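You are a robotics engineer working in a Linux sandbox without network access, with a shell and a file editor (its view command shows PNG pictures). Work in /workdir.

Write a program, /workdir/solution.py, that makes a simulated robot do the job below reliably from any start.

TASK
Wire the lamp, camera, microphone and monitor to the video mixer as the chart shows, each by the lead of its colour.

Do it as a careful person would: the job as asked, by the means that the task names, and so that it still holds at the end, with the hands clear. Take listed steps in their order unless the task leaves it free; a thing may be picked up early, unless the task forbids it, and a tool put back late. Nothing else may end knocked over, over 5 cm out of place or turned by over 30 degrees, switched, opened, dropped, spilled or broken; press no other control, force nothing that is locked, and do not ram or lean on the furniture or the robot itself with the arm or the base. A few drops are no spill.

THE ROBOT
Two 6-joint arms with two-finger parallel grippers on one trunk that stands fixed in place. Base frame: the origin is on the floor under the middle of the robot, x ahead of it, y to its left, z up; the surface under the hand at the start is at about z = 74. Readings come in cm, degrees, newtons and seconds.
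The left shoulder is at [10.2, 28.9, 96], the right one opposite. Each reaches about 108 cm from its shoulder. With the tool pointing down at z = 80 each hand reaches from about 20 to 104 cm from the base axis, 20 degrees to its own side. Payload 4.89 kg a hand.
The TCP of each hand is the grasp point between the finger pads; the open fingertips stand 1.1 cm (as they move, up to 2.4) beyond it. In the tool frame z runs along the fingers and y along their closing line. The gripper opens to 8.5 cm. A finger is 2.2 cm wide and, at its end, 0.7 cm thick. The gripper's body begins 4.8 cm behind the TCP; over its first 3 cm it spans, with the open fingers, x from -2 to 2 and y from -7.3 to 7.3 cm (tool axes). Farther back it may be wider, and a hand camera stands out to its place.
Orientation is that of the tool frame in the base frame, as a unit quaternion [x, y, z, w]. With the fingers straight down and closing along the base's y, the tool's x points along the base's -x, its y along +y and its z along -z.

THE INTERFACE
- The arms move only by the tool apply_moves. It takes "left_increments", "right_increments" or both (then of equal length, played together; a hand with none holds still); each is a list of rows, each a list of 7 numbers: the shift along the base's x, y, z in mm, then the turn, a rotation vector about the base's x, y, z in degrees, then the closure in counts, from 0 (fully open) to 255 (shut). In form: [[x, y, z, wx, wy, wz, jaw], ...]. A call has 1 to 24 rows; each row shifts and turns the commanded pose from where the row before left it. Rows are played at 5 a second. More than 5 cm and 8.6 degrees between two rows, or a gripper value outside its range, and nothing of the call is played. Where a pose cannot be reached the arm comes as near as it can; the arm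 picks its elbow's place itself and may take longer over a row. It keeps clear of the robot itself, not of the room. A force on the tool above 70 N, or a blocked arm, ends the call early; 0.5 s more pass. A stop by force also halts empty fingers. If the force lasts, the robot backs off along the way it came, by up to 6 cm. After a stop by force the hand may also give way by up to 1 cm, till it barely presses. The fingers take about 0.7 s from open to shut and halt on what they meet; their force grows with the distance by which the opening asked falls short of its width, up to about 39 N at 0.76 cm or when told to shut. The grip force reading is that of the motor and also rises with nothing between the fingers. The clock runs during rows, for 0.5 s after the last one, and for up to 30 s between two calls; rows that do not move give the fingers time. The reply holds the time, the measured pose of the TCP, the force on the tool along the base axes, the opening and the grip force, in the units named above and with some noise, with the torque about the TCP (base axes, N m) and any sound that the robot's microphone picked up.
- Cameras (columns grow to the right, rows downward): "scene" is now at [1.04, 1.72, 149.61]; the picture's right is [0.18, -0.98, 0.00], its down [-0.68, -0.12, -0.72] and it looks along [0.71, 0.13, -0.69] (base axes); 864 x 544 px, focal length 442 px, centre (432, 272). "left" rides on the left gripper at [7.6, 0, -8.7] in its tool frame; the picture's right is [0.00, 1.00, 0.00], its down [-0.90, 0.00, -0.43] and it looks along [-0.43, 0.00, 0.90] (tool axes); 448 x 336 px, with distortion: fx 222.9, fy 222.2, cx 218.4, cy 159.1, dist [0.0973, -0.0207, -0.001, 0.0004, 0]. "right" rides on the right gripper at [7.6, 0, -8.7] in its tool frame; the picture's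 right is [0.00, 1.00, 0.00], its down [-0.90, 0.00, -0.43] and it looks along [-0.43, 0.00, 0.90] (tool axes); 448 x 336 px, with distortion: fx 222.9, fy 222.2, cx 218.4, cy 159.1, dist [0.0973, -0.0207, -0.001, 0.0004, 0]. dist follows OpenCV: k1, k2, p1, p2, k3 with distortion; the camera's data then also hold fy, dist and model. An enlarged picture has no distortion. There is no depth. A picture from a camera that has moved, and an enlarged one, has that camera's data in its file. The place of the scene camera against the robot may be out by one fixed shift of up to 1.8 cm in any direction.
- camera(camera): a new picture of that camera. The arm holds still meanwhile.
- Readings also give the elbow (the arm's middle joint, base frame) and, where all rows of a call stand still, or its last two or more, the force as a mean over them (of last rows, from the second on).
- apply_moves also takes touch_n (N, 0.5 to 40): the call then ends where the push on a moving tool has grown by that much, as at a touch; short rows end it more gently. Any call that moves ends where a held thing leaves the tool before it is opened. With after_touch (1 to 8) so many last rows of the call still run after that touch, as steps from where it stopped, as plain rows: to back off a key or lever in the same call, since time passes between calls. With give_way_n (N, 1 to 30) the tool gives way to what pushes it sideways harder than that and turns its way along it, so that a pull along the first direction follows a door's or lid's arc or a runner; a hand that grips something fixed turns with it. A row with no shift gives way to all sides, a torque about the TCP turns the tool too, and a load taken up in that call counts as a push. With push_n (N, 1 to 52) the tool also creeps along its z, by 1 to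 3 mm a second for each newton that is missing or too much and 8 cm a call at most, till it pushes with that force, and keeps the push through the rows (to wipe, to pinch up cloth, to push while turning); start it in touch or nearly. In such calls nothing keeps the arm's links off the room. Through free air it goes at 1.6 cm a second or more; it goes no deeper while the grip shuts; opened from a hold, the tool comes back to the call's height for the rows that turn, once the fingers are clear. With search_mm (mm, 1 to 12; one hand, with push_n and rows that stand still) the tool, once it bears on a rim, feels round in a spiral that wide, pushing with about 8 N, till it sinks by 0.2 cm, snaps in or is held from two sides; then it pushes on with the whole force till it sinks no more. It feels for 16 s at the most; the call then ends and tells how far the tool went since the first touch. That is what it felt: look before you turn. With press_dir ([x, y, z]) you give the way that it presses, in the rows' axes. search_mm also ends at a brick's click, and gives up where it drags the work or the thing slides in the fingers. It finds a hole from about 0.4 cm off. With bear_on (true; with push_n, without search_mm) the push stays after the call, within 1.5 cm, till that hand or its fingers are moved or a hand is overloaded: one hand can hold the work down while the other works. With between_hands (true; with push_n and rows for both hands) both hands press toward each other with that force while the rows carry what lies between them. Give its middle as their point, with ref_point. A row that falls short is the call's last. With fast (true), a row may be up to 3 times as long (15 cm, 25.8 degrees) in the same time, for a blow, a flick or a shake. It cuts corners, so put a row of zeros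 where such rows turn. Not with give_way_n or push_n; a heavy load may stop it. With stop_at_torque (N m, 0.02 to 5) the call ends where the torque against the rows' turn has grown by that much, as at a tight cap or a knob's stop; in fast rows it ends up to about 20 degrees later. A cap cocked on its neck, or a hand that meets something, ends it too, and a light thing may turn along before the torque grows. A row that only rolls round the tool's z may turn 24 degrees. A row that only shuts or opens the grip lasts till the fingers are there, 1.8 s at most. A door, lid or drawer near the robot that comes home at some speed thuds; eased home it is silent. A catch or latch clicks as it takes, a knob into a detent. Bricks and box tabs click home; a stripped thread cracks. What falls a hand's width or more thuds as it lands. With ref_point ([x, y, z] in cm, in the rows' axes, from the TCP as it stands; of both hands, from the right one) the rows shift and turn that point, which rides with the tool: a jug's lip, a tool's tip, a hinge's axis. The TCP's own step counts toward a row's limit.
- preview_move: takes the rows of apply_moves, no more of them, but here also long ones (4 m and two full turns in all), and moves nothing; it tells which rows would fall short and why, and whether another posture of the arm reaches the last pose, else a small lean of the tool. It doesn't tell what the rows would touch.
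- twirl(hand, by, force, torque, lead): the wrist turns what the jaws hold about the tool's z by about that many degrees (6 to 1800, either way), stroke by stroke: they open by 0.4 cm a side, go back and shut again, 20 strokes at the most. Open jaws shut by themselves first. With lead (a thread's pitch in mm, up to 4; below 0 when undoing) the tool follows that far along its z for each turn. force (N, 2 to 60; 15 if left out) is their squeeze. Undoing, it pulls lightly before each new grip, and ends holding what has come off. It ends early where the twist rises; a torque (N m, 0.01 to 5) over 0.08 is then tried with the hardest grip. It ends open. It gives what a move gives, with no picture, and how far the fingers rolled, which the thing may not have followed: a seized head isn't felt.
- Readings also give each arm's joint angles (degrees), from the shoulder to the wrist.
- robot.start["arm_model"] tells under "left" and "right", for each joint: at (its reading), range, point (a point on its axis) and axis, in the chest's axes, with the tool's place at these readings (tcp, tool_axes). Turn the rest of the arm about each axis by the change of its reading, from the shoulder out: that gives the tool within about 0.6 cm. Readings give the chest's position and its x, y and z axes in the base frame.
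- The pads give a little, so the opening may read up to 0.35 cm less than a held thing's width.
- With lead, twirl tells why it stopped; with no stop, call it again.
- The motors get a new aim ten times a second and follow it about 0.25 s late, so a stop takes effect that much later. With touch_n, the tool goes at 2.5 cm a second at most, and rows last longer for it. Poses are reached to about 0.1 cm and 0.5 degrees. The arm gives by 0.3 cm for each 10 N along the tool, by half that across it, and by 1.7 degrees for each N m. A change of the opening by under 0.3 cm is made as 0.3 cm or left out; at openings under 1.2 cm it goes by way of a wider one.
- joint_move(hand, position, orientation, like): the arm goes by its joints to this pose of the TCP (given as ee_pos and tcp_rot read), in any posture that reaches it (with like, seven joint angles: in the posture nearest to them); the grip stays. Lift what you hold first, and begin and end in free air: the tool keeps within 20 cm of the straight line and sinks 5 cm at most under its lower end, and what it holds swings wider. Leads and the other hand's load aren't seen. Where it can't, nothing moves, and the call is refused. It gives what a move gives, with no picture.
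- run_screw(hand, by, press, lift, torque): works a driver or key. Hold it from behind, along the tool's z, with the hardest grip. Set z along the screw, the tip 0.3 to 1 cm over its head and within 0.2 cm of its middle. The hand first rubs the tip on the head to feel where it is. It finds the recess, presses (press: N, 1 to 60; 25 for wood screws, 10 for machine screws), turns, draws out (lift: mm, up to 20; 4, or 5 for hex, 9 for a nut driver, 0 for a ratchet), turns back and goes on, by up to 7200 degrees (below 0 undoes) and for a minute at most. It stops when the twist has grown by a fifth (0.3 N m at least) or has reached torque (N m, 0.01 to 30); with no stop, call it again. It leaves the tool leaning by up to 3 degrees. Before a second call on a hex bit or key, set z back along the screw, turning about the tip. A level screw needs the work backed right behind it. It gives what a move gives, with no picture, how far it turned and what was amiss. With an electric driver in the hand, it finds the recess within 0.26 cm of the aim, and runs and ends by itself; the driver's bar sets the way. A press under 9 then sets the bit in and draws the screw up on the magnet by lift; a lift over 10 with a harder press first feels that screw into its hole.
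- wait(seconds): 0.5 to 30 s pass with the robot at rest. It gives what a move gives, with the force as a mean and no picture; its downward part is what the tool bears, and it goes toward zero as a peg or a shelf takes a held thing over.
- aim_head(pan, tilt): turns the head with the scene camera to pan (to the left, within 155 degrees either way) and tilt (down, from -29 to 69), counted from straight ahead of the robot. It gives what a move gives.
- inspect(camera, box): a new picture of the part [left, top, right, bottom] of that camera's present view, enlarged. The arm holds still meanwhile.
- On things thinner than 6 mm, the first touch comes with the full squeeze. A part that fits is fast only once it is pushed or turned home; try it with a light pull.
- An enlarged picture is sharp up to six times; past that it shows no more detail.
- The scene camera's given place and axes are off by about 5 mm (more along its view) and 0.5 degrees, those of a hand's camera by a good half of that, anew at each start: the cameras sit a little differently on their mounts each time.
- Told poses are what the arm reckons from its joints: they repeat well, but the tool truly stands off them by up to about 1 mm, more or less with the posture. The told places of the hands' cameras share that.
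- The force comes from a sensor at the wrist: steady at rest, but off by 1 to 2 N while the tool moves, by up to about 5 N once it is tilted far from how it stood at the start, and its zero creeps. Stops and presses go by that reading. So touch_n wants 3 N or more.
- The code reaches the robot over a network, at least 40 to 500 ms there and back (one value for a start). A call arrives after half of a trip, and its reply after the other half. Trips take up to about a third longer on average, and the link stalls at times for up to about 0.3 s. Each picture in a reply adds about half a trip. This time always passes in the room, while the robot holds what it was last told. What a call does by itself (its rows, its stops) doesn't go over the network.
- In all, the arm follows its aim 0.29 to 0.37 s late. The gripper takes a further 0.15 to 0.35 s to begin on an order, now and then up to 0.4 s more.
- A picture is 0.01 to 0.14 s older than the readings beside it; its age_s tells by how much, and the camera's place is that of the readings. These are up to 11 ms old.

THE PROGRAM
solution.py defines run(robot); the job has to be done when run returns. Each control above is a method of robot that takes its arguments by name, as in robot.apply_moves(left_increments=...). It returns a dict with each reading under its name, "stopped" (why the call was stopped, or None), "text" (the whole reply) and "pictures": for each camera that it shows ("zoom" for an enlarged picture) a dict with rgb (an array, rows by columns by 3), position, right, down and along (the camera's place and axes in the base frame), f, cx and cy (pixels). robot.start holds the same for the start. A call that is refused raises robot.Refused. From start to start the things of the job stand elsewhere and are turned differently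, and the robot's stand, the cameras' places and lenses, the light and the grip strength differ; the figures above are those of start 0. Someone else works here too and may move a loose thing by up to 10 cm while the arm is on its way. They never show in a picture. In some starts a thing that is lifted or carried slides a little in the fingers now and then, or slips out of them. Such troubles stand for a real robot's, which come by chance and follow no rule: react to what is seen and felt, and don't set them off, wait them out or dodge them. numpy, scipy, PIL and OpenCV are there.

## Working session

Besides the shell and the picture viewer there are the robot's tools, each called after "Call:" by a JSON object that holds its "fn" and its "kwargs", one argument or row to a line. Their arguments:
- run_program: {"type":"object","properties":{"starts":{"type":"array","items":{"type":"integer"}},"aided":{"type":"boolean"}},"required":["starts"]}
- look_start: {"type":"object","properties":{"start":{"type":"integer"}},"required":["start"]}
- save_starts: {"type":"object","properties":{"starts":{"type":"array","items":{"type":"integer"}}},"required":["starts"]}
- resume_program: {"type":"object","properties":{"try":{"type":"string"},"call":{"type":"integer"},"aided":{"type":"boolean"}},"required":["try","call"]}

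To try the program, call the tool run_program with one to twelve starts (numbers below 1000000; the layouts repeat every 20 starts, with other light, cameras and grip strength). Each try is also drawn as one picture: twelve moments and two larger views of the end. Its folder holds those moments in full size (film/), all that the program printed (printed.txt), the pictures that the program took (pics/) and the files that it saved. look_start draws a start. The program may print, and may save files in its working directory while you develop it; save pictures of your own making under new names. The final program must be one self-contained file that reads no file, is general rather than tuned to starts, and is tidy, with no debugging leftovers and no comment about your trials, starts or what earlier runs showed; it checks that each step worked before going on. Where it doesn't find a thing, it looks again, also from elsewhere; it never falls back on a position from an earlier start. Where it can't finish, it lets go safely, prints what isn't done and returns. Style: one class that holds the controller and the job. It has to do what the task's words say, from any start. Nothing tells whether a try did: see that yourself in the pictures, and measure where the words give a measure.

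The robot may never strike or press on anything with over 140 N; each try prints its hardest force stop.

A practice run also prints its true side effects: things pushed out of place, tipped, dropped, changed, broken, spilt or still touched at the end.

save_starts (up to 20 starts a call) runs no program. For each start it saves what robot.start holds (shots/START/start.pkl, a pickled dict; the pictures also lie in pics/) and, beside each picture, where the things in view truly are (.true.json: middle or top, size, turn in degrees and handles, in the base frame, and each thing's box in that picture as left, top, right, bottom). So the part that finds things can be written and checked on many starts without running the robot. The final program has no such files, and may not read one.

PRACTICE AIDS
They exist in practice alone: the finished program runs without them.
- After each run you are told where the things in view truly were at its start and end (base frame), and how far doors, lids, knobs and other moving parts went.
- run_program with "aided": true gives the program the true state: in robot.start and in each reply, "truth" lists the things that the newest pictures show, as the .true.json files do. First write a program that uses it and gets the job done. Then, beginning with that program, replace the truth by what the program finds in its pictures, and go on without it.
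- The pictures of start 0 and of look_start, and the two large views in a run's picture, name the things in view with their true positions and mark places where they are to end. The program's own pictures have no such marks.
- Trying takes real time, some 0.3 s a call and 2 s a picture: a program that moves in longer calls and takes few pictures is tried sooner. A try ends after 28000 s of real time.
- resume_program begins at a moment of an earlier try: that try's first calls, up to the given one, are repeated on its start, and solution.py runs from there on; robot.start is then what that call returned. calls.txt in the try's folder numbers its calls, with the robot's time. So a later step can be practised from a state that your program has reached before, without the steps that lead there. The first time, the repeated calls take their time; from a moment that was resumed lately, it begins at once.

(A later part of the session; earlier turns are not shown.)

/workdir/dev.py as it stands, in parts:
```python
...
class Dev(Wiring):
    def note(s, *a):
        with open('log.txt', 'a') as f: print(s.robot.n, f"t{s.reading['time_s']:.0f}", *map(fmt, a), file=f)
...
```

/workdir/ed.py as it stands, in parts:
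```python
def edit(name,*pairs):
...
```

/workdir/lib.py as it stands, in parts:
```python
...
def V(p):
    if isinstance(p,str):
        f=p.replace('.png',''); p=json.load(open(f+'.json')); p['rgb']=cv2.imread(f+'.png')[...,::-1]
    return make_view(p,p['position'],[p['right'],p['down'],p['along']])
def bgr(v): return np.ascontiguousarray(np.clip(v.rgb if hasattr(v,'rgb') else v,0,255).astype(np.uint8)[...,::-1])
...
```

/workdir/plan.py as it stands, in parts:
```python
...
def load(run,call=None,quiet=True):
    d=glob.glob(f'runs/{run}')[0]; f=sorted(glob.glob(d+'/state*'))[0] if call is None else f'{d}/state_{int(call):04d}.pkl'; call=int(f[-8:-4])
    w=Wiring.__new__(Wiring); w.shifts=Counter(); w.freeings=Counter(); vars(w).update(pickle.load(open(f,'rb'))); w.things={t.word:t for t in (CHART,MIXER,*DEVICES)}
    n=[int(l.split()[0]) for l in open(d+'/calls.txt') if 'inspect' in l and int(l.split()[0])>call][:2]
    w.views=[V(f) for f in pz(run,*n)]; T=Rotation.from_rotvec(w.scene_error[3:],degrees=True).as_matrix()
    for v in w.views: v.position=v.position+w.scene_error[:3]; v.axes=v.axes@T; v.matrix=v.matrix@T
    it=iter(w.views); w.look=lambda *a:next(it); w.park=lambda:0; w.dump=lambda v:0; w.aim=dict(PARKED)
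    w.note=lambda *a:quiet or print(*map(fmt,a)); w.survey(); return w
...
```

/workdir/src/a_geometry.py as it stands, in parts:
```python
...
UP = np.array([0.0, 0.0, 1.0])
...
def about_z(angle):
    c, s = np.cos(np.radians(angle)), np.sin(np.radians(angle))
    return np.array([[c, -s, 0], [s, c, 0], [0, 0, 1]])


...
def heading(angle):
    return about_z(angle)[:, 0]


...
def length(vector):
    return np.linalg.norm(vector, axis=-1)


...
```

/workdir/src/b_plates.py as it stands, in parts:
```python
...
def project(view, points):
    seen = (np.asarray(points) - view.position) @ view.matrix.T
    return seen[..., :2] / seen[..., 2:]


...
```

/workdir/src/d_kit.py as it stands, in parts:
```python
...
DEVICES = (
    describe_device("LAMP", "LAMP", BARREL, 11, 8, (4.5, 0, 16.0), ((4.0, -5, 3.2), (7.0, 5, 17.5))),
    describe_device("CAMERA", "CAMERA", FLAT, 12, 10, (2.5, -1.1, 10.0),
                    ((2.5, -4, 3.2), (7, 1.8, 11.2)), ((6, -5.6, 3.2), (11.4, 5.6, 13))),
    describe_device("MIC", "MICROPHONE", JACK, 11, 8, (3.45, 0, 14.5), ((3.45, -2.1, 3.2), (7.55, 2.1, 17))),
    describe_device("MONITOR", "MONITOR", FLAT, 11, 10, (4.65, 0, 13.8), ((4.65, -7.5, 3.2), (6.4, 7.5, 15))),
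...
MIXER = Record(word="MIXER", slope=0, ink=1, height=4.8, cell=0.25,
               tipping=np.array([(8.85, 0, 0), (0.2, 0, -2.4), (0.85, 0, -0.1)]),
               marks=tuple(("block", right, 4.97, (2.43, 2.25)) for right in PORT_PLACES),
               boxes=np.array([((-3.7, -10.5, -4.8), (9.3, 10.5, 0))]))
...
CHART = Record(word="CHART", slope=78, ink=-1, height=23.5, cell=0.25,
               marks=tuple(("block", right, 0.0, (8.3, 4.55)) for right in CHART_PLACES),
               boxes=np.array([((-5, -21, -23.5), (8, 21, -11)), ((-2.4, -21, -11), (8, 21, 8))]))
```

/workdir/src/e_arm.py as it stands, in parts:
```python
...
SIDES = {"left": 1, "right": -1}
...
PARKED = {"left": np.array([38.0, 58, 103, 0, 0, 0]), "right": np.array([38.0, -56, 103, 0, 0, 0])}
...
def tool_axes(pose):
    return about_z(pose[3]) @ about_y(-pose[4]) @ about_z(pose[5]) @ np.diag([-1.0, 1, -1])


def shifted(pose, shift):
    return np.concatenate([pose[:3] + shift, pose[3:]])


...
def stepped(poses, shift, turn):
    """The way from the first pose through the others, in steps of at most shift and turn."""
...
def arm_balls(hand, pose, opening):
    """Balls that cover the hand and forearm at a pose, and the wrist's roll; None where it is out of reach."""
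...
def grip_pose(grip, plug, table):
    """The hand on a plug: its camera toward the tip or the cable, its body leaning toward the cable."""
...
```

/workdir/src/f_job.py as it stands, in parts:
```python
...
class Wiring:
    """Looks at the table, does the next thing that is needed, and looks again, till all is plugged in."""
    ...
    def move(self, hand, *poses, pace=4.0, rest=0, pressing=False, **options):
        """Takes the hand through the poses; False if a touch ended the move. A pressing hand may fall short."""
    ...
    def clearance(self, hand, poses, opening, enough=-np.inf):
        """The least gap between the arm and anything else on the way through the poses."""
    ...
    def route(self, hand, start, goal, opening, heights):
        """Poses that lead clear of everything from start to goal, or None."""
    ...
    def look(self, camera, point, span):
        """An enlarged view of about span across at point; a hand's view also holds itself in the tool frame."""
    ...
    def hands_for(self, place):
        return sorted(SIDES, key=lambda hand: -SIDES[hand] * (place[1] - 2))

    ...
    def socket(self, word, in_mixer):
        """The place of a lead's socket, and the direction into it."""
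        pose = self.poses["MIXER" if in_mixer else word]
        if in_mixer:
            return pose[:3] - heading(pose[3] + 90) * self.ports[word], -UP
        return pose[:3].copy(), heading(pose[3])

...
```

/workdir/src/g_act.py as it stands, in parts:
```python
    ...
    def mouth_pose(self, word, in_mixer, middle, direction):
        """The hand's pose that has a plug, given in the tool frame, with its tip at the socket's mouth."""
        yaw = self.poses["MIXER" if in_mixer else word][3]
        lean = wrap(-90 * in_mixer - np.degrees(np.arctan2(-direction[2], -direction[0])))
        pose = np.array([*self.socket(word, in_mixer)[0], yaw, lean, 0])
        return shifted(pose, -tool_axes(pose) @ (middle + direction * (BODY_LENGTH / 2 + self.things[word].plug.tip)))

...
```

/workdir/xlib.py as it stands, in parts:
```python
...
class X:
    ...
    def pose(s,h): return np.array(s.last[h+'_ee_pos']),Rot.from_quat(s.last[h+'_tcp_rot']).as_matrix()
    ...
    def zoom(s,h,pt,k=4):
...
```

```bash
cd /workdir && cat dev.py build.py lg.sh plan.py pz.py ed.py lib.py mont.py
```

```text
import pickle, traceback, time, os
np.set_printoptions(precision=2, suppress=True, linewidth=250)
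class Proxy:
    def __init__(s, r, n): s.r, s.n, s.start, s.Refused, s.pics = r, n, r.start, r.Refused, 0
    def __getattr__(s, k):
        def f(**a):
            s.n += 1
            if k in ('inspect', 'camera'): s.pics += 1
            return getattr(s.r, k)(**a)
        return f
def fmt(a):
    if isinstance(a, (float, np.floating)): return f'{a:.2f}'
    if isinstance(a, Record): return '<' + ' '.join(fmt(v) for v in vars(a).values()) + '>'
    if isinstance(a, (list, tuple)): return '(' + ', '.join(map(fmt, a)) + ')'
    if isinstance(a, np.ndarray): return '[' + ' '.join(f'{v:.2f}'.rstrip('0').rstrip('.') for v in a.ravel()) + ']'
    return str(a)
class Dev(Wiring):
    def note(s, *a):
        with open('log.txt', 'a') as f: print(s.robot.n, f"t{s.reading['time_s']:.0f}", *map(fmt, a), file=f)
    def move(s, hand, *p, **o):
        k = len(s.sounds)
        try: return super().move(hand, *p, **o)
        finally:
            m, a = s.measured(hand); c, ca = s.aim[hand][:3], tool_axes(s.aim[hand])
            extra = [l for l in s.reading['text'].splitlines() if not l.startswith(('left', 'right', 'time', 'chest', 'head'))]
            with open('moves.txt', 'a') as f: print(s.robot.n, hand[0], fmt(s.aim[hand].round(1)), 'dev', fmt(m - c), fmt(Rotation.from_matrix(a @ ca.T).as_rotvec(degrees=True).round(1)), 'F', fmt(s.force(hand).round()), *extra, file=f)
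            for x in s.sounds[k:]:
                if 'snap' not in x: s.note('SOUND', hand, x, s.aim[hand])
    def dump(w, views):
        im = np.max([w.from_above(v, v.rgb) for v in views], axis=0); im[w.room == 0] *= .7
        im = np.ascontiguousarray(np.clip(im, 0, 255).astype(np.uint8)[..., ::-1])
        for l in w.leads.values():
            for p in l.plugs: cv2.arrowedLine(im, tuple(w.cells(p).astype(int)), tuple(w.cells(p[:3] + heading(p[3]) * 5).astype(int)), (0, 0, 0), 2, tipLength=.3)
            for q in (l.vanishing if l.pinned_by else ()): cv2.circle(im, tuple(w.cells(q).astype(int)), 12, (255, 0, 255), 2)
        c, r = w.cells(w.poses['MIXER']).astype(int)
        im = im[max(0, r - 120):r + 330, max(0, c - 430):c + 400].copy()
        cv2.putText(im, str(w.robot.n), (5, 30), 0, 1, (255, 255, 255), 2); cv2.imwrite(f'sv_{w.robot.n:04d}.jpg', im)
    def checkpoint(s):
        d = {k: v for k, v in vars(s).items() if k not in ('robot', 'things', 'leads', 'room', 'get_bearings')}
        d['reading'] = {k: v for k, v in s.reading.items() if k != 'pictures'}
        d['cameras'] = {k: Record(**{**vars(v), 'rgb': None, 'white': np.zeros(v.white.shape, bool)}) for k, v in s.cameras.items()}
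        pickle.dump(d, open(f'state_{s.robot.n:04d}.pkl', 'wb'))
        if STOP and s.robot.n > STOP: raise RuntimeError('dev stop')
def run(robot):
    if STATE:
        w = Dev.__new__(Dev); vars(w).update(pickle.loads(__import__('zlib').decompress(STATE))); w.robot = Proxy(robot, CALL)
        w.things = {t.word: t for t in (CHART, MIXER, *DEVICES)}; w.get_bearings = lambda: 0; w.leads = {}; w.room = None
    else: w = Dev(Proxy(robot, 0))
    try: w.run()
    except Exception: print(traceback.format_exc()[-900:])
"""build.py [final] | [stop=N] [state=path]"""
import sys,glob,zlib
src='\n'.join(open(f).read() for f in sorted(glob.glob('/workdir/src/*.py'))).replace('\n\n\n    # ---','\n\n    # ---')
a=dict(x.split('=') for x in sys.argv[1:] if '=' in x)
if 'final' in sys.argv: out=''.join(l for l in src.splitlines(True) if not l.rstrip().endswith('#DEV'))
else:
    st=zlib.compress(open(a['state'],'rb').read()) if 'state' in a else None
    out=src+f"\nSTOP={a.get('stop',0)}\nCALL={int(a['state'][-8:-4]) if st else 0}\nSTATE={st!r}\n"+open('/workdir/dev.py').read()+(open(a['extra']).read() if 'extra' in a else '')
open('/workdir/solution.py','w').write(out); compile(out,'s','exec')
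#!/bin/bash
# lg.sh [pattern] : logs of the newest run batch
n=$(ls -d /workdir/runs/* | tail -1 | sed 's#.*/\([0-9]*\)_.*#\1#'); date
for d in /workdir/runs/${n}_*; do echo "== ${d##*/}"; grep -E "${1:-STEP|TROUBLE|snap|miss|SOUND|track|seated|pulled|tipped}" $d/log.txt | cut -c1-${2:-170}; done
from lib import *
from pz import pz
import sys
exec(open('dev.py').read().split('class Dev')[0])
def load(run,call=None,quiet=True):
    d=glob.glob(f'runs/{run}')[0]; f=sorted(glob.glob(d+'/state*'))[0] if call is None else f'{d}/state_{int(call):04d}.pkl'; call=int(f[-8:-4])
    w=Wiring.__new__(Wiring); w.shifts=Counter(); w.freeings=Counter(); vars(w).update(pickle.load(open(f,'rb'))); w.things={t.word:t for t in (CHART,MIXER,*DEVICES)}
    n=[int(l.split()[0]) for l in open(d+'/calls.txt') if 'inspect' in l and int(l.split()[0])>call][:2]
    w.views=[V(f) for f in pz(run,*n)]; T=Rotation.from_rotvec(w.scene_error[3:],degrees=True).as_matrix()
    for v in w.views: v.position=v.position+w.scene_error[:3]; v.axes=v.axes@T; v.matrix=v.matrix@T
    it=iter(w.views); w.look=lambda *a:next(it); w.park=lambda:0; w.dump=lambda v:0; w.aim=dict(PARKED)
    w.note=lambda *a:quiet or print(*map(fmt,a)); w.survey(); return w
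if __name__=='__main__':
    for a in sys.argv[1:]:
        w=load(*a.split(':')); t=time.time(); s=w.next_step()
        print(a,round(time.time()-t,1),s and s.func.__name__,s and fmt(s.args),[(k[:3],np.round(l.uncovered).tolist(),[int(w.crowded(k,p)) for p in l.plugs]) for k,l in w.leads.items()])
"""pz.py run call... -> paths of the zoom pictures taken at these calls"""
import sys,glob
def pz(run,*calls):
    d=glob.glob(f'/workdir/runs/{run}')[0]
    n=[int(l.split()[0]) for l in open(d+'/calls.txt') if 'inspect' in l]
    f=sorted(glob.glob(d+'/pics/*zoom.png'),key=lambda s:int(s.split('/')[-1].split('_')[0]))
    m=dict(zip(n[-len(f):],f)); return [m[int(c)] for c in calls]
if __name__=='__main__': print(*pz(*sys.argv[1:]))
def edit(name,*pairs):
    p='/workdir/src/'+name+'.py'; s=open(p).read()
    for pr in pairs:
        if len(pr)==2:
            assert s.count(pr[0])>=1,(name,pr[0]); s=s.replace(*pr)
        else:
            i=s.index(pr[0]); j=s.index(pr[1],i) if pr[1] else len(s); s=s[:i]+pr[2]+s[j:]
    open(p,'w').write(s)
import glob,json,pickle,time
exec(compile('\n'.join(open(_f).read() for _f in sorted(glob.glob('/workdir/src/*.py'))),'src','exec'))
from mont import mont
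def V(p):
    if isinstance(p,str):
        f=p.replace('.png',''); p=json.load(open(f+'.json')); p['rgb']=cv2.imread(f+'.png')[...,::-1]
    return make_view(p,p['position'],[p['right'],p['down'],p['along']])
def bgr(v): return np.ascontiguousarray(np.clip(v.rgb if hasattr(v,'rgb') else v,0,255).astype(np.uint8)[...,::-1])
np.set_printoptions(precision=2,suppress=True,linewidth=200)
def datas():
    for f in sorted(glob.glob('runs/01[34]_*/data.pkl')): yield f.split('start')[1][:3],pickle.load(open(f,'rb'))
def toolview(e):
    p=e['pic']; R=Rotation.from_quat(e['rot']).as_matrix()
    return make_view(p,R.T@(np.array(p['position'])-e['pos']),np.array([p['right'],p['down'],p['along']])@R)
def calib(d):
    return {e['hand']:fit_mount(toolview(e),e['width']) for e in d['D'] if e['tag']=='finger'}
def CV(e,C,extra=(0,0,0)):
    p=e['pic']; R=Rotation.from_quat(e['rot']).as_matrix(); T,s,_=C[e['hand']]
    q=T.T@(R.T@(np.array(p['position'])-e['pos'])-s)+extra
    return make_view(p,e['pos']+R@q,np.array([p['right'],p['down'],p['along']])@R@T@R.T)
W=('LAMP','CAMERA','PHONES','MIC','MONITOR'); K=(BARREL,FLAT,JACK,JACK,FLAT)
def mixmarks(up=-2.32,size=1.1,widest=3.52): return tuple(label(w,r,up,size,widest) for w,r in zip(W,PORT_PLACES))+tuple(socket_mark(k,r) for k,r in zip(K,PORT_PLACES))
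import sys,cv2,numpy as np,glob
def mont(files,out,cols=2,w=None,label=True):
    ims=[cv2.imread(f) if isinstance(f,str) else f for f in files]
    if w is None: w=ims[0].shape[1]
    ims=[cv2.resize(i,(w,int(i.shape[0]*w/i.shape[1])),interpolation=cv2.INTER_AREA if w<i.shape[1] else cv2.INTER_CUBIC) for i in ims]
    h=max(i.shape[0] for i in ims)
    ims=[np.vstack([i,np.zeros((h-i.shape[0],w,3),np.uint8)]) for i in ims]
    if label:
        for i,f in zip(ims,files):
            if isinstance(f,str): cv2.putText(i,f.split('/')[-1][:-4],(3,14),0,0.45,(0,255,255),1)
    while len(ims)%cols: ims.append(ims[0]*0)
    cv2.imwrite(out,np.vstack([np.hstack(ims[r:r+cols]) for r in range(0,len(ims),cols)]))
if __name__=="__main__":
    mont(sys.argv[4:],sys.argv[1],int(sys.argv[2]),int(sys.argv[3]))
```

```bash
cd /workdir && d=runs/022_start320; ls $d $d/film; awk '$1>=160 && $1<=190' $d/log.txt | cut -c1-200; awk '$1>=160 && $1<=190' $d/moves.txt | cut -c1-160; python mont.py my/a.png 1 830 $d/sv_016*.jpg $d/sv_018*.jpg
```

```text
runs/022_start320:
calls.txt
film
film.png
log.txt
moves.txt
pics
printed.txt
solution.py
state_0030.pkl
state_0057.pkl
state_0089.pkl
state_0114.pkl
state_0137.pkl
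state_0160.pkl
state_0183.pkl
state_0206.pkl
state_0229.pkl
state_0254.pkl
state_0276.pkl
sv_0032.jpg
sv_0061.jpg
sv_0092.jpg
sv_0117.jpg
sv_0140.jpg
sv_0163.jpg
sv_0186.jpg
sv_0209.jpg
sv_0232.jpg
sv_0257.jpg
sv_0279.jpg

runs/022_start320/film:
00_0s.png
01_34s.png
02_60s.png
03_90s.png
04_119s.png
05_158s.png
06_203s.png
07_260s.png
08_340s.png
09_423s.png
10_522s.png
11_642s.png
163 t393 lead LAMP ([63.53 46.67 74.61 179.92 0], [72.65 31.58 74.61 186.63 0]) (31.06, 31.06) ()
163 t393 weak plug CAMERA [80.24 29.84 74.61 18.4 0] 0.19
163 t393 lead CAMERA ([71.42 40.65 74.61 148.81 0]) (12.65) ()
163 t393 weak plug MIC [98 69.83 74.61 280.67 0] 0.22
163 t393 weak plug MIC [85.14 68.24 74.61 144.54 0] 0.18
163 t393 lead MIC ([71.56 19.37 74.61 168.58 0]) (36.75) ()
163 t393 weak plug MONITOR [81.64 -20.21 74.61 286.32 0] 0.14
163 t393 lead MONITOR ([72.7 -6.73 74.61 491.73 0]) (40.54) ()
163 t393 STEP connect LAMP False [72.65 31.58 74.61 186.63 0] <left False 12 0.15>
165 t401 sight LAMP [93.16 42.26 77.01 17.89] [-0.02 -0.04 0 0.05] 0.86
168 t410 pick LAMP <left False 12 0.15> [72.87 31.62 74.61 186.62 0] [0.21 0.04 0 -0.01 0] 0.48
171 t416 held 1.20 [0.03 0.01 0 0 0] 0.31 [-0.06 -0 2.22] [0.5 -0.4 1.4]
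174 t425 slide [0.01 0 0.01 0 0] 0.31
175 t425 socket LAMP False [0.01 -0.04 0] 0.75
176 t428 try 0 0
180 t434 snap 0.40:4 0.47:12 0.63:14 1.02:9 [-9.1 -0.7 2.4] [-0.01 0.02 -0.06]
186 t445 search CAMERA [86.67 32.58 77.01 -18.04] 0.79
186 t445 track CAMERA 0.18 [1.78 3.74 0 -21.07]
186 t445 weak plug LAMP [83.06 65.75 74.61 58.6 0] 0.19
186 t445 lead LAMP ([63.25 46.78 74.61 240.86 0]) (34.37) ()
186 t445 weak plug CAMERA [79.56 35.41 74.61 327.24 0] 0.15
186 t445 lead CAMERA ([71.89 40.22 74.61 146.19 0]) (45.26) ()
186 t445 weak plug MIC [98 70.01 74.61 282.72 0] 0.19
186 t445 lead MIC ([71.56 19.37 74.61 168.57 0]) (36.71) ()
186 t445 weak plug MONITOR [81.64 -20.21 74.61 286.66 0] 0.14
186 t445 lead MONITOR ([72.7 -6.74 74.61 491.7 0]) (40.52) ()
186 t445 STEP connect MONITOR True [72.7 -6.74 74.61 491.7 0] <right True 34 0.15>
188 t454 sight MIXER [91.22 10.32 78.81 -6.65] [-0.01 -0.18 0 -0.22] 0.76
190 t460 pick MONITOR <right True 34 0.15> [72.65 -6.69 74.61 491.58 0] [-0.05 0.05 0 -0.12 0] 0.64
160 r [82.1 -19 83.8 -0.3 19.7 0] dev [-0.04 -0.03 -0.05] [-0.1 -0.2 0.4] F [0 0 1]
161 r [38 -56 103 0 0 0] dev [0.05 0.02 -0.04] [-0.2 0 -0.1] F [1 0 1]
164 l [86.9 42.4 85 2.8 20 0] dev [0.02 0.07 0.03] [0 0.4 0.2] F [-1 -0 0]
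167 l [73.2 31.6 81.7 -167.5 12 0] dev [-0.05 -0.03 0.01] [-0.1 -0.4 0.1] F [-0 -0 1]
169 l [73.4 31.7 76.7 -167.5 12 0] dev [0.01 -0.02 0.03] [0.3 0.2 0.3] F [0 -0 1]
170 l [73.4 31.7 76.7 -167.5 12 0] dev [0.01 -0.02 0.07] [-0.2 0.1 -0.3] F [0 -0 1]
173 l [88.2 40.7 79.2 17.9 12.2 0] dev [-0.01 -0.03 -0.03] [-0 -0.4 0] F [-2 0 0]
176 l [89.9 41.2 79.2 17.9 12.2 0] dev [-0.1 0.04 0.15] [-0.4 -0.5 -0.3] F [-6 2 4]
177 l [90.8 41.4 79.2 17.9 12.2 0] dev [-0.09 -0.03 0.06] [0.2 0.5 0.1] F [-10 -0 5]
178 l [91 41.5 79.1 17.9 12.2 0] dev [-0.24 -0.05 0.08] [0.3 0.2 -0.3] F [-18 0 6]
179 l [91.2 41.6 79.1 17.9 12.2 0] dev [-0.29 -0.11 0.09] [0.3 0.4 -0.3] F [-20 -2 6]
180 l [91.4 41.7 79.1 17.9 12.2 0] dev [-0.13 -0.04 0.11] [-0 0.1 -0.3] F [-16 1 6] heard: snap
181 l [91.2 41.6 79.1 17.9 12.2 0] dev [0.11 -0.01 0.13] [0.4 0.5 0.3] F [-3 -0 4]
182 l [91.2 41.6 79.1 17.9 12.2 0] dev [0.1 -0.01 -0.1] [0.4 0.4 0.2] F [-2 1 -0]
183 l [90.2 41.3 84 17.9 12.2 0] dev [0.06 0.02 -0.01] [-0.1 0.4 0.2] F [-1 -0 1]
184 l [38 58 103 0 0 0] dev [-0.03 -0.11 -0.01] [0.3 -0.2 0.3] F [-0 -1 1]
187 r [79.3 11.8 90.8 -6.4 32 0] dev [-0.05 -0 -0.01] [0.3 0.4 -0] F [-0 -0 1]
189 r [73.6 -7.7 81.8 -48.3 -34 0] dev [0.06 -0.02 0.12] [-0.1 0.2 0.1] F [-0 -0 -0]
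```

View /workdir/my/a.png

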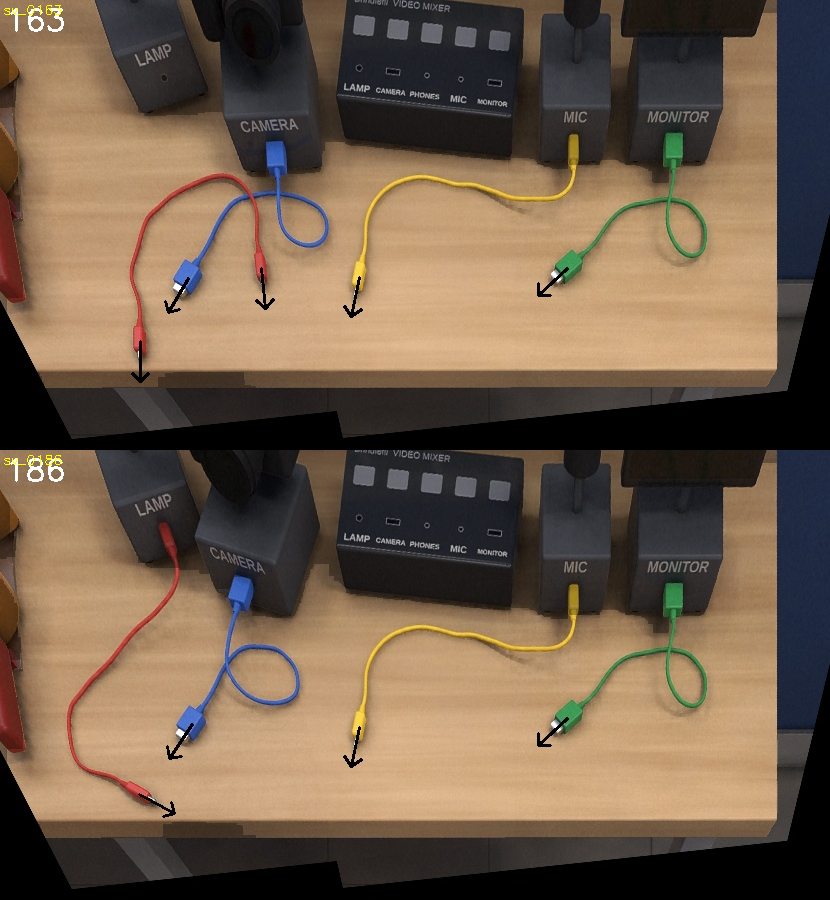

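```bash
cd /workdir && d=runs/022_start320; awk '$1>=170 && $1<=174' $d/calls.txt | cut -c1-400; cat > x2.py <<'EOF'

_carry = Dev.carry
def carry(s, hand, goal, height):
    start = shifted(s.aim[hand], UP * max(0, s.table + height - s.aim[hand][2]))
    way = s.route(hand, start, goal, 2, (0, 10, 14))
    s.note('way', start, *way)
    P = list(stepped([s.aim[hand], start, *way], 2.0, 7.5))
    for k in range(0, len(P), 3):
        s.move(hand, *P[k:k+3], pace=2.1)
        s.look('scene', np.array([83, 34, 79.]), 36)
    raise SystemExit
Dev.carry = carry
EOF
python build.py state=$d/state_0160.pkl extra=x2.py
```

```text
170 415.9 s apply_moves
171 416.4 s inspect
172 422.7 s apply_moves
173 424.7 s apply_moves
174 425.3 s inspect
```

Call:
{"fn": "resume_program", "kwargs": {
  "try": "022_start320",
  "call": 160
}}

```text
start 320: the program ran to its end; ended at 442 s after 29 calls; force stops 0; side effects: fk red lead b is still touched; fk camera is still touched; picture: runs/023_start320/film.png
truly, at the start (base frame, cm): red lead middle [85.6, 35.9, 74.4]; red plug middle [79.4, 46.6, 74.6], turned -107.0 degrees; red plug middle [72.9, 31.3, 74.6], turned -104.0 degrees; blue lead middle [85.8, 35.5, 74.3]; blue plug middle [73.9, 39.4, 74.6], turned -77.0 degrees; blue plug middle [78.1, 25.4, 74.6], turned -69.0 degrees; yellow lead middle [82.7, 13.1, 74.3]; yellow plug middle [72.9, 5.3, 74.6], turned -85.0 degrees; yellow plug middle [71.7, 19.2, 74.6], turned -85.0 degrees; green lead middle [78.7, -7.6, 74.3]; green plug middle [68.1, -13.9, 74.6], turned -94.0 degrees; green plug middle [69.0, 0.1, 74.6], turned -94.0 degrees; field monitor middle [91.5, -19.0, 83.0], turned -90.0 degrees; desk microphone middle [91.5, -7.0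, 84.0], turned -90.0 degrees; video camera middle [91.0, 29.1, 82.1], turned -87.0 degrees
truly, at the end (base frame, cm): red lead middle [75.5, 49.9, 74.9]; red plug middle [63.5, 46.8, 74.6], turned -28.0 degrees; red plug middle [88.8, 40.9, 76.9], turned 108.0 degrees; blue lead middle [78.8, 29.6, 74.9]; blue plug middle [71.8, 40.4, 74.6], turned -127.0 degrees; blue plug middle [83.5, 28.7, 77.0], turned 93.0 degrees; yellow lead middle [81.2, 7.6, 74.8]; yellow plug middle [84.7, -7.0, 77.0], turned 90.0 degrees; yellow plug middle [71.4, 19.4, 74.6], turned -101.0 degrees; green lead middle [78.1, -17.9, 75.0]; green plug middle [84.4, -19.0, 77.0], turned 90.0 degrees; green plug middle [72.8, -6.7, 74.6], turned -138.0 degrees; video lamp middle [98.6, 44.0, 84.2], turned -72.0 degrees; video camera middle [91.1, 29.1, 82.0], turned -87.0 degrees; red tape gun middle [82.4, 65.4, 76.9], turned 10.0 degrees; video mixer middle [94.1, 10.1, 76.4], turned -96.0 degrees
truly, parts that move: brown carton right bottom flap turns from 90 (shut) to 0 (open) degrees: -0 at the start, -0 to -0 on the way, -0 at the end
```

```bash
cd /workdir && d=runs/023_start320; grep way $d/log.txt; tail -12 $d/moves.txt | cut -c1-150; python mont.py my/a.png 3 500 $(ls $d/pics/*zoom.png | tail -9)
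```

```text
171 t418 way [73.37 31.68 80.01 -167.48 12 0] [88.2 40.67 79.12 17.95 11.56 0]
167 l [73.1 31.6 81.7 -167.5 12 0] dev [-0.02 -0.04 0.03] [0 0.1 -0] F [-0 0 1]
169 l [73.4 31.7 76.7 -167.5 12 0] dev [-0 -0.04 0.03] [0 0 -0.1] F [-0 -0 1]
170 l [73.4 31.7 76.7 -167.5 12 0] dev [-0.02 0.05 0.01] [0.1 -0.4 -0.1] F [0 -0 0]
172 l [74 32 80 -160.1 12 0] dev [0.06 -0.04 -0] [-0.4 0.1 0.5] F [-0 -0 0]
174 l [75.7 33.1 79.9 -137.8 11.9 0] dev [0.01 0.01 0.01] [0.1 0.1 -0.4] F [-1 -0 0]
176 l [77.5 34.2 79.8 -115.6 11.9 0] dev [-0.03 0.03 -0.05] [0.2 -0.1 0.1] F [-0 -0 0]
178 l [79.3 35.3 79.7 -93.3 11.8 0] dev [0.02 0.01 -0.03] [-0.3 -0.2 0.1] F [-0 -0 1]
180 l [81.1 36.4 79.5 -71.1 11.8 0] dev [0.01 -0.03 -0.02] [0.1 -0 -0.1] F [-1 0 0]
182 l [82.9 37.4 79.4 -48.8 11.7 0] dev [-0.04 0.03 -0.01] [-0.2 0.3 0.1] F [-0 -0 1]
184 l [84.6 38.5 79.3 -26.6 11.7 0] dev [0.05 0.01 -0.01] [0 -0 -0.1] F [-1 -0 0]
186 l [86.4 39.6 79.2 -4.3 11.6 0] dev [-0.02 -0.03 0.02] [-0 0 0.1] F [-1 -0 1]
188 l [88.2 40.7 79.1 18 11.6 0] dev [-0.1 -0.03 -0.03] [0.1 -0.4 -0.3] F [-3 -1 1]
```

View /workdir/my/a.png

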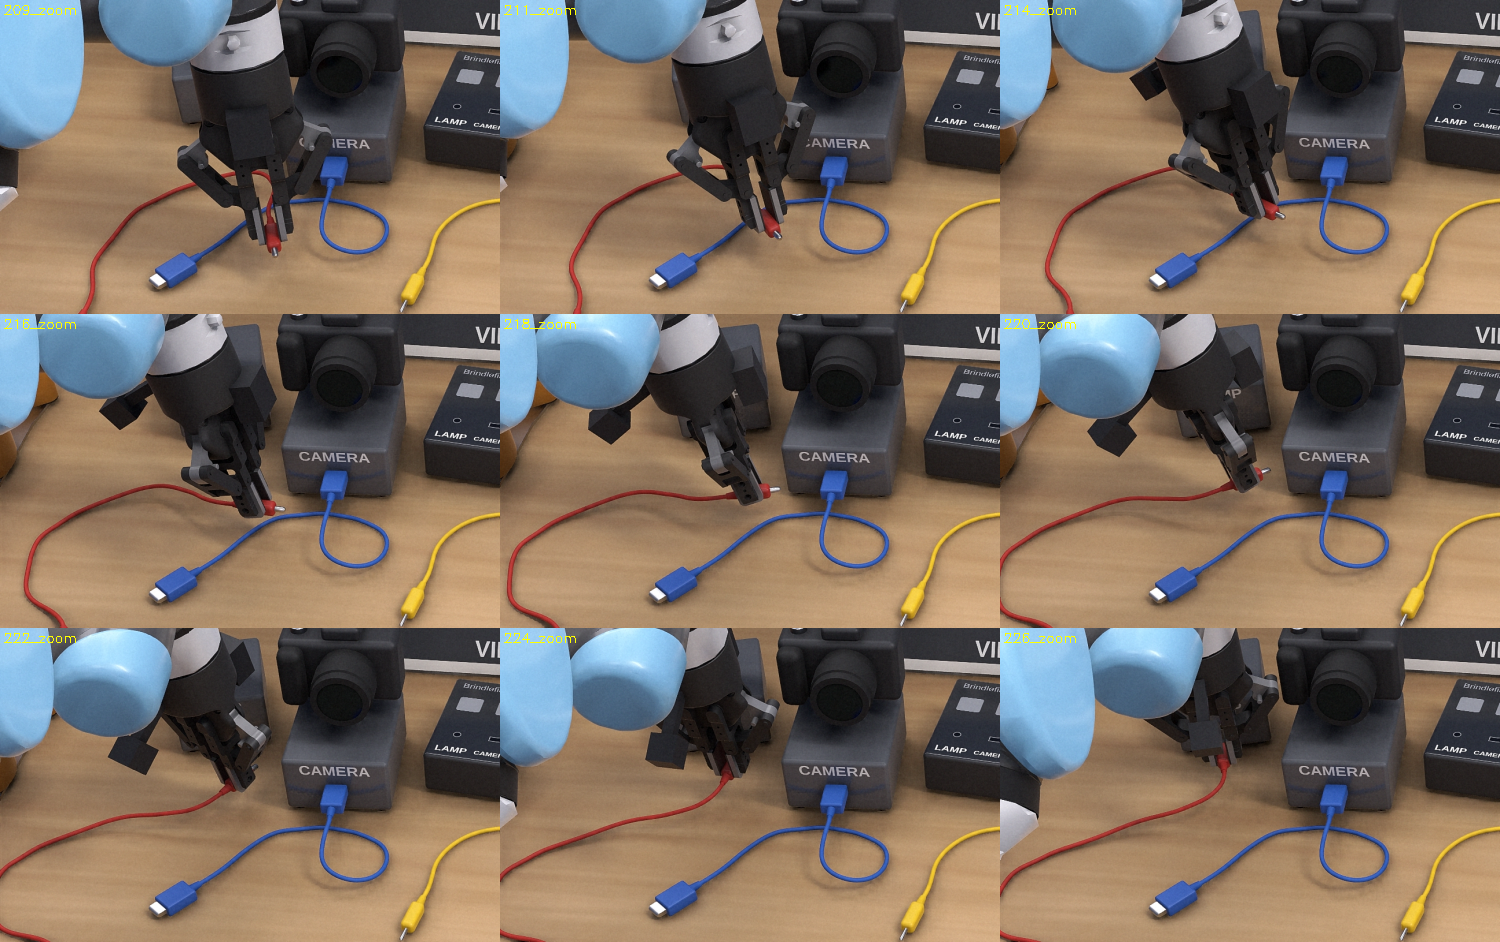

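```bash
cd /workdir && cat > t8.py <<'EOF'
from lib import *
import sys
def state(p): 
    w=Wiring.__new__(Wiring); vars(w).update(pickle.load(open(p,'rb'))); w.things={t.word:t for t in (CHART,MIXER,*DEVICES)}; return w
def SV(w,f):
    v=V(f); T=Rotation.from_rotvec(w.scene_error[3:],degrees=True).as_matrix(); v.position=v.position+w.scene_error[:3]; v.axes=v.axes@T; v.matrix=v.matrix@T; return v
def drawbox(im,v,pose,b,col=(0,255,0),k=1):
    c=np.array(list(product(*np.array(b).T)))@about_z(pose[3]).T+pose[:3]; p=(project(v,c)*k).astype(int)
    for i in range(8):
        for j in (1,2,4):
            if i&j==0: cv2.line(im,tuple(p[i]),tuple(p[i|j]),col,1,cv2.LINE_AA)
if __name__=='__main__':
    w=state('runs/022_start320/state_0160.pkl'); fs=sorted(glob.glob('runs/023_start320/pics/*zoom.png'))
    v=SV(w,fs[-1]); im=cv2.resize(bgr(255*(v.rgb/255)**.6),None,fx=2,fy=2,interpolation=cv2.INTER_CUBIC)
    for b in w.things['CAMERA'].boxes: drawbox(im,v,w.poses['CAMERA'],b,k=2)
    for b in arm_balls('left',np.array([88.2,40.7,79.1,18,11.6,0]),2)[0][7:17]: cv2.circle(im,tuple((project(v,b[:3])*2).astype(int)),int(2*b[3]*v.f/length(b[:3]-v.position)),(0,255,255),1)
    cv2.imwrite('my/a.png',im[:700,350:1450])
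EOF
python t8.py
```

```text
(no output)
```

View /workdir/my/a.png

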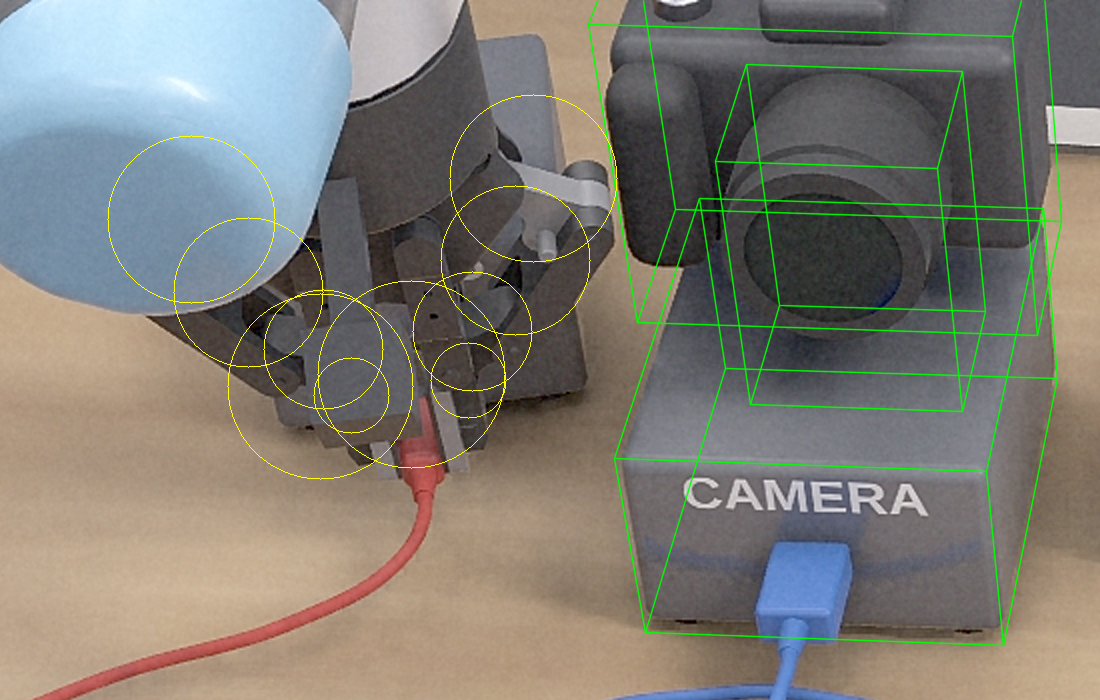

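```bash
cd /workdir && cat mktruth.py | head -30; python - <<'EOF'
from ed import edit
edit('e_arm',("""             (0, 4.2 + half / 5, -7.8, 2.3), (8.1, 1.1, -9.8, 2.4)]""","""             *((x, 5.4 + half / 5, -6.3 - half / 2, 1.1) for x in (-0.6, 0.6)), (0, 3, -8, 2.3), (8.1, 1.1, -9.8, 2.4)]"""))
edit('d_kit',("((6, -5.6, 3.2), (11.4, 5.6, 13))),","((4.6, 2, 3.2), (7, 5.6, 12)),\n                    ((6, -5.6, 3.2), (11.4, 5.6, 13))),"))
import pickle; T=pickle.load(open('truth.pkl','rb')); print(type(T), list(T)[:50] if isinstance(T,dict) else len(T)); print(T[0])
EOF
```

```text
import json,glob,pickle
out={}
for n in range(20):
    T={};plugs=[]
    for f in glob.glob(f'shots/{n}/pics/*.true.json'):
        t=json.load(open(f)); t=t if isinstance(t,list) else t.get('things',t)
        for x in t:
            if x['name'].endswith('plug'):
                if not any(p['centre']==x['centre'] for p in plugs): plugs.append(x)
            else: T[x['name']]=x
    out[n]=dict(T=T,plugs=plugs)
    print(n,len(plugs),[(k.split()[1][:3],*T[k]['centre'][:2],T[k]['yaw']+90) if k in T else k for k in('video lamp','video camera','video mixer','desk microphone','field monitor')])
pickle.dump(out,open('truth.pkl','wb'))
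print([ (k,v) for k,v in out[3]['T'].items() if 'chart' in k], list(out[3]['T']))
<class 'dict'> [0, 1, 2, 3, 4, 5, 6, 7, 8, 9, 10, 11, 12, 13, 14, 15, 16, 17, 18, 19]
{'T': {'red lead': {'name': 'red lead', 'centre': [85.6, 35.9, 74.4], 'corners': [[75.1, 30.8, 74.6], [84.7, 28.4, 74.2], [90.6, 40.6, 74.7], [81.5, 45.9, 74.6]], 'top_z': 74.7, 'box': [127, 159, 215, 226]}, 'blue lead': {'name': 'blue lead', 'centre': [85.8, 35.5, 74.3], 'corners': [[76.1, 39.9, 74.6], [80.2, 26.2, 74.6], [90.5, 31.7, 74.2], [85.6, 42.6, 74.2]], 'top_z': 74.7, 'box': [115, 164, 202, 225]}, 'yellow lead': {'name': 'yellow lead', 'centre': [82.7, 13.1, 74.3], 'corners': [[74.2, 19.4, 74.6], [75.4, 5.5, 74.6], [86.5, 7.8, 74.2], [85.1, 19.3, 74.2]], 'top_z': 74.7, 'box': [-10, 155, 92, 214]}, 'green lead': {'name': 'green lead', 'centre': [78.7, -7.6, 74.3], 'corners': [[70.3, -14.1, 74.6], [81.0, -14.2, 74.2], [82.8, -3.1, 74.2], [71.2, -0.1, 74.6]], 'top_z': 74.7}, 'field monitor': {'name': 'field monitor', 'centre': [91.5, -19.0, 83.0], 'size': [15.0, 11.0, 18.0], 'yaw': -90.0, 'tilt': 0, 'foot_top_z': [74.0, 92.0]}, 'desk microphone': {'name': 'desk microphone', 'centre': [91.5, -7.0, 84.0], 'size': [8.0, 11.0, 20.0], 'yaw': -90.0, 'tilt': 0, 'foot_top_z': [74.0, 94.0], 'box': [-30, 210, -18, 264]}, 'red tape gun': {'name': 'red tape gun', 'centre': [82.4, 65.4, 76.9], 'size': [30.7, 12.5, 5.8], 'yaw': 10.0, 'tilt': 0, 'foot_top_z': [74.0, 79.8], 'handles': [[73.5, 62.1, 76.9]], 'box': [283, 120, 358, 270]}, 'video camera': {'name': 'video camera', 'centre': [91.0, 29.1, 82.1], 'size': [11.2, 12.0, 16.1], 'yaw': -87.0, 'tilt': 0, 'foot_top_z': [74.0, 90.2], 'box': [98, 199, 166, 313]}}, 'plugs': [{'name': 'red plug', 'centre': [79.4, 46.6, 74.6], 'size': [1.2, 1.2, 5.0], 'yaw': -107.0, 'tilt':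 90, 'foot_top_z': [74.0, 75.2], 'box': [306, 251, 320, 263]}, {'name': 'red plug', 'centre': [72.9, 31.3, 74.6], 'size': [1.2, 1.2, 5.0], 'yaw': -104.0, 'tilt': 90, 'foot_top_z': [74.0, 75.2], 'box': [358, 275, 370, 289]}, {'name': 'blue plug', 'centre': [73.9, 39.4, 74.6], 'size': [2.1, 1.2, 4.9], 'yaw': -77.0, 'tilt': 90, 'foot_top_z': [74.0, 75.2], 'box': [328, 268, 338, 283]}, {'name': 'blue plug', 'centre': [78.1, 25.4, 74.6], 'size': [2.1, 1.2, 4.9], 'yaw': -69.0, 'tilt': 90, 'foot_top_z': [74.0, 75.2], 'box': [388, 263, 398, 278]}, {'name': 'yellow plug', 'centre': [72.9, 5.3, 74.6], 'size': [1.2, 1.2, 5.4], 'yaw': -85.0, 'tilt': 90, 'foot_top_z': [74.0, 75.2], 'box': [469, 287, 475, 305]}, {'name': 'yellow plug', 'centre': [71.7, 19.2, 74.6], 'size': [1.2, 1.2, 5.4], 'yaw': -85.0, 'tilt': 90, 'foot_top_z': [74.0, 75.2], 'box': [409, 283, 415, 301]}, {'name': 'green plug', 'centre': [68.1, -13.9, 74.6], 'size': [2.1, 1.2, 4.9], 'yaw': -94.0, 'tilt': 90, 'foot_top_z': [74.0, 75.2], 'box': [551, 315, 562, 333]}, {'name': 'green plug', 'centre': [69.0, 0.1, 74.6], 'size': [2.1, 1.2, 4.9], 'yaw': -94.0, 'tilt': 90, 'foot_top_z': [74.0, 75.2], 'box': [488, 303, 499, 321]}]}
```

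```bash
cd /workdir && cat > t9.py <<'EOF'
from lib import *
T=pickle.load(open('truth.pkl','rb'))
N={'LAMP':('video lamp',5.5),'CAMERA':('video camera',6),'MIC':('desk microphone',5.5),'MONITOR':('field monitor',5.5),'MIXER':('video mixer',2.8)}
def world(n):
    w=Wiring.__new__(Wiring); w.things={t.word:t for t in (CHART,MIXER,*DEVICES)}; w.aim=dict(PARKED); w.opening=dict(left=8.5,right=8.5); w.table=74; w.poses={}; w.home=set()
    w.ports=dict(LAMP=-8,CAMERA=-4,MIC=4,MONITOR=8); w.held=dict.fromkeys(SIDES)
    for k,(nm,d) in N.items():
        if nm in T[n]['T']:
            t=T[n]['T'][nm]; y=t['yaw']+90; w.poses[k]=np.array([*(np.array(t['centre'][:2])-d*heading(y)[:2]),74+w.things[k].height,y])
    if n==0: w.poses.update(LAMP=np.array([93.16,42.26,77,17.9]),MIXER=np.array([91.2,10.3,78.8,-6.6]))
    return w
if __name__=='__main__':
  for n in range(20):
    w=world(n); out=[]
    for d in DEVICES:
        if d.word not in w.poses: out.append(d.word+' ?'); continue
        place,inward=w.socket(d.word,False); hand=w.hands_for(place)[0]; r=[]
        for lean in (4,12,20,30,38):
            plug=np.array([70,place[1],74.6,0,0]); pose=grip_pose(Record(hand=hand,toward_tip=False,lean=lean,floor=.15),plug,74); axes=tool_axes(pose)
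            m=w.mouth_pose(d.word,False,(plug[:3]-pose[:3])@axes,heading(0)@axes); r.append(min(w.clearance(hand,[shifted(m,k*inward)],2) for k in (1.1,-1,-2.2)))
        if r[2]<0.45: out.append(f'{d.word} {np.round(r,1)}')
    print(n,*out, [(k[:3],*np.round(p[[0,1,3]]).astype(int).tolist()) for k,p in w.poses.items()])
EOF
python t9.py
```

```text
0 LAMP [-0.6 -0.6 -0.6 -0.5 -0.3] [('CAM', 85, 29, 3), ('MIC', 86, -7, 0), ('MON', 86, -19, 0), ('LAM', 93, 42, 18), ('MIX', 91, 10, -7)]
1 MIC ? MONITOR ? [('LAM', 78, 36, 10), ('CAM', 76, 23, -1)]
2 [('LAM', 84, 41, 9), ('CAM', 81, 29, 0), ('MIC', 81, -7, 0), ('MON', 81, -19, 0)]
3 [('LAM', 76, 38, 9), ('CAM', 76, 24, -2), ('MIC', 76, -12, 0), ('MON', 75, -24, -2)]
4 [('LAM', 80, 37, 0), ('CAM', 76, 23, 3), ('MIC', 76, -11, -4), ('MON', 76, -24, 0)]
5 [('LAM', 78, 37, 2), ('CAM', 82, 24, -2), ('MIC', 76, -12, 0), ('MON', 75, -25, 1)]
6 [('LAM', 75, 37, 3), ('CAM', 74, 23, 3), ('MIC', 74, -12, -1), ('MON', 76, -25, 1)]
7 MIC ? [('LAM', 78, 31, 15), ('CAM', 80, 19, -3), ('MON', 76, -29, 0)]
8 [('LAM', 81, 42, 1), ('CAM', 76, 28, 3), ('MIC', 76, -7, 0), ('MON', 80, -20, 2)]
9 [('LAM', 79, 38, -2), ('CAM', 75, 24, -2), ('MIC', 76, -12, 4), ('MON', 76, -24, 0)]
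10 [('LAM', 79, 37, 16), ('CAM', 74, 24, 0), ('MIC', 76, -12, 0), ('MON', 76, -24, 0)]
11 [('LAM', 78, 37, -4), ('CAM', 77, 24, 1), ('MIC', 78, -12, -1), ('MON', 75, -25, 4)]
12 MIC ? [('LAM', 74, 41, 4), ('CAM', 76, 29, -2), ('MON', 76, -20, -7)]
13 [('LAM', 77, 36, 6), ('CAM', 74, 24, -2), ('MIC', 76, -12, 0), ('MON', 78, -25, 0)]
14 LAMP ? [('CAM', 74, 23, 4), ('MIC', 80, -11, -1), ('MON', 77, -25, -2), ('MIX', 80, 6, 0)]
15 MIC ? [('LAM', 83, 42, 1), ('CAM', 83, 29, 0), ('MON', 84, -20, -8)]
16 LAMP ? [('CAM', 81, 24, 0), ('MIC', 81, -12, 0), ('MON', 80, -24, -2)]
17 LAMP [-0.9 -0.8 -0.7  0.5  0.9] [('LAM', 82, 36, 21), ('CAM', 76, 24, 0), ('MIC', 78, -12, 3), ('MON', 76, -24, -1)]
18 [('LAM', 77, 36, 4), ('CAM', 76, 24, 0), ('MIC', 78, -11, -1), ('MON', 76, -25, -7)]
19 LAMP ? CAMERA ? [('MIC', 86, -11, -3), ('MON', 83, -25, 2)]
```

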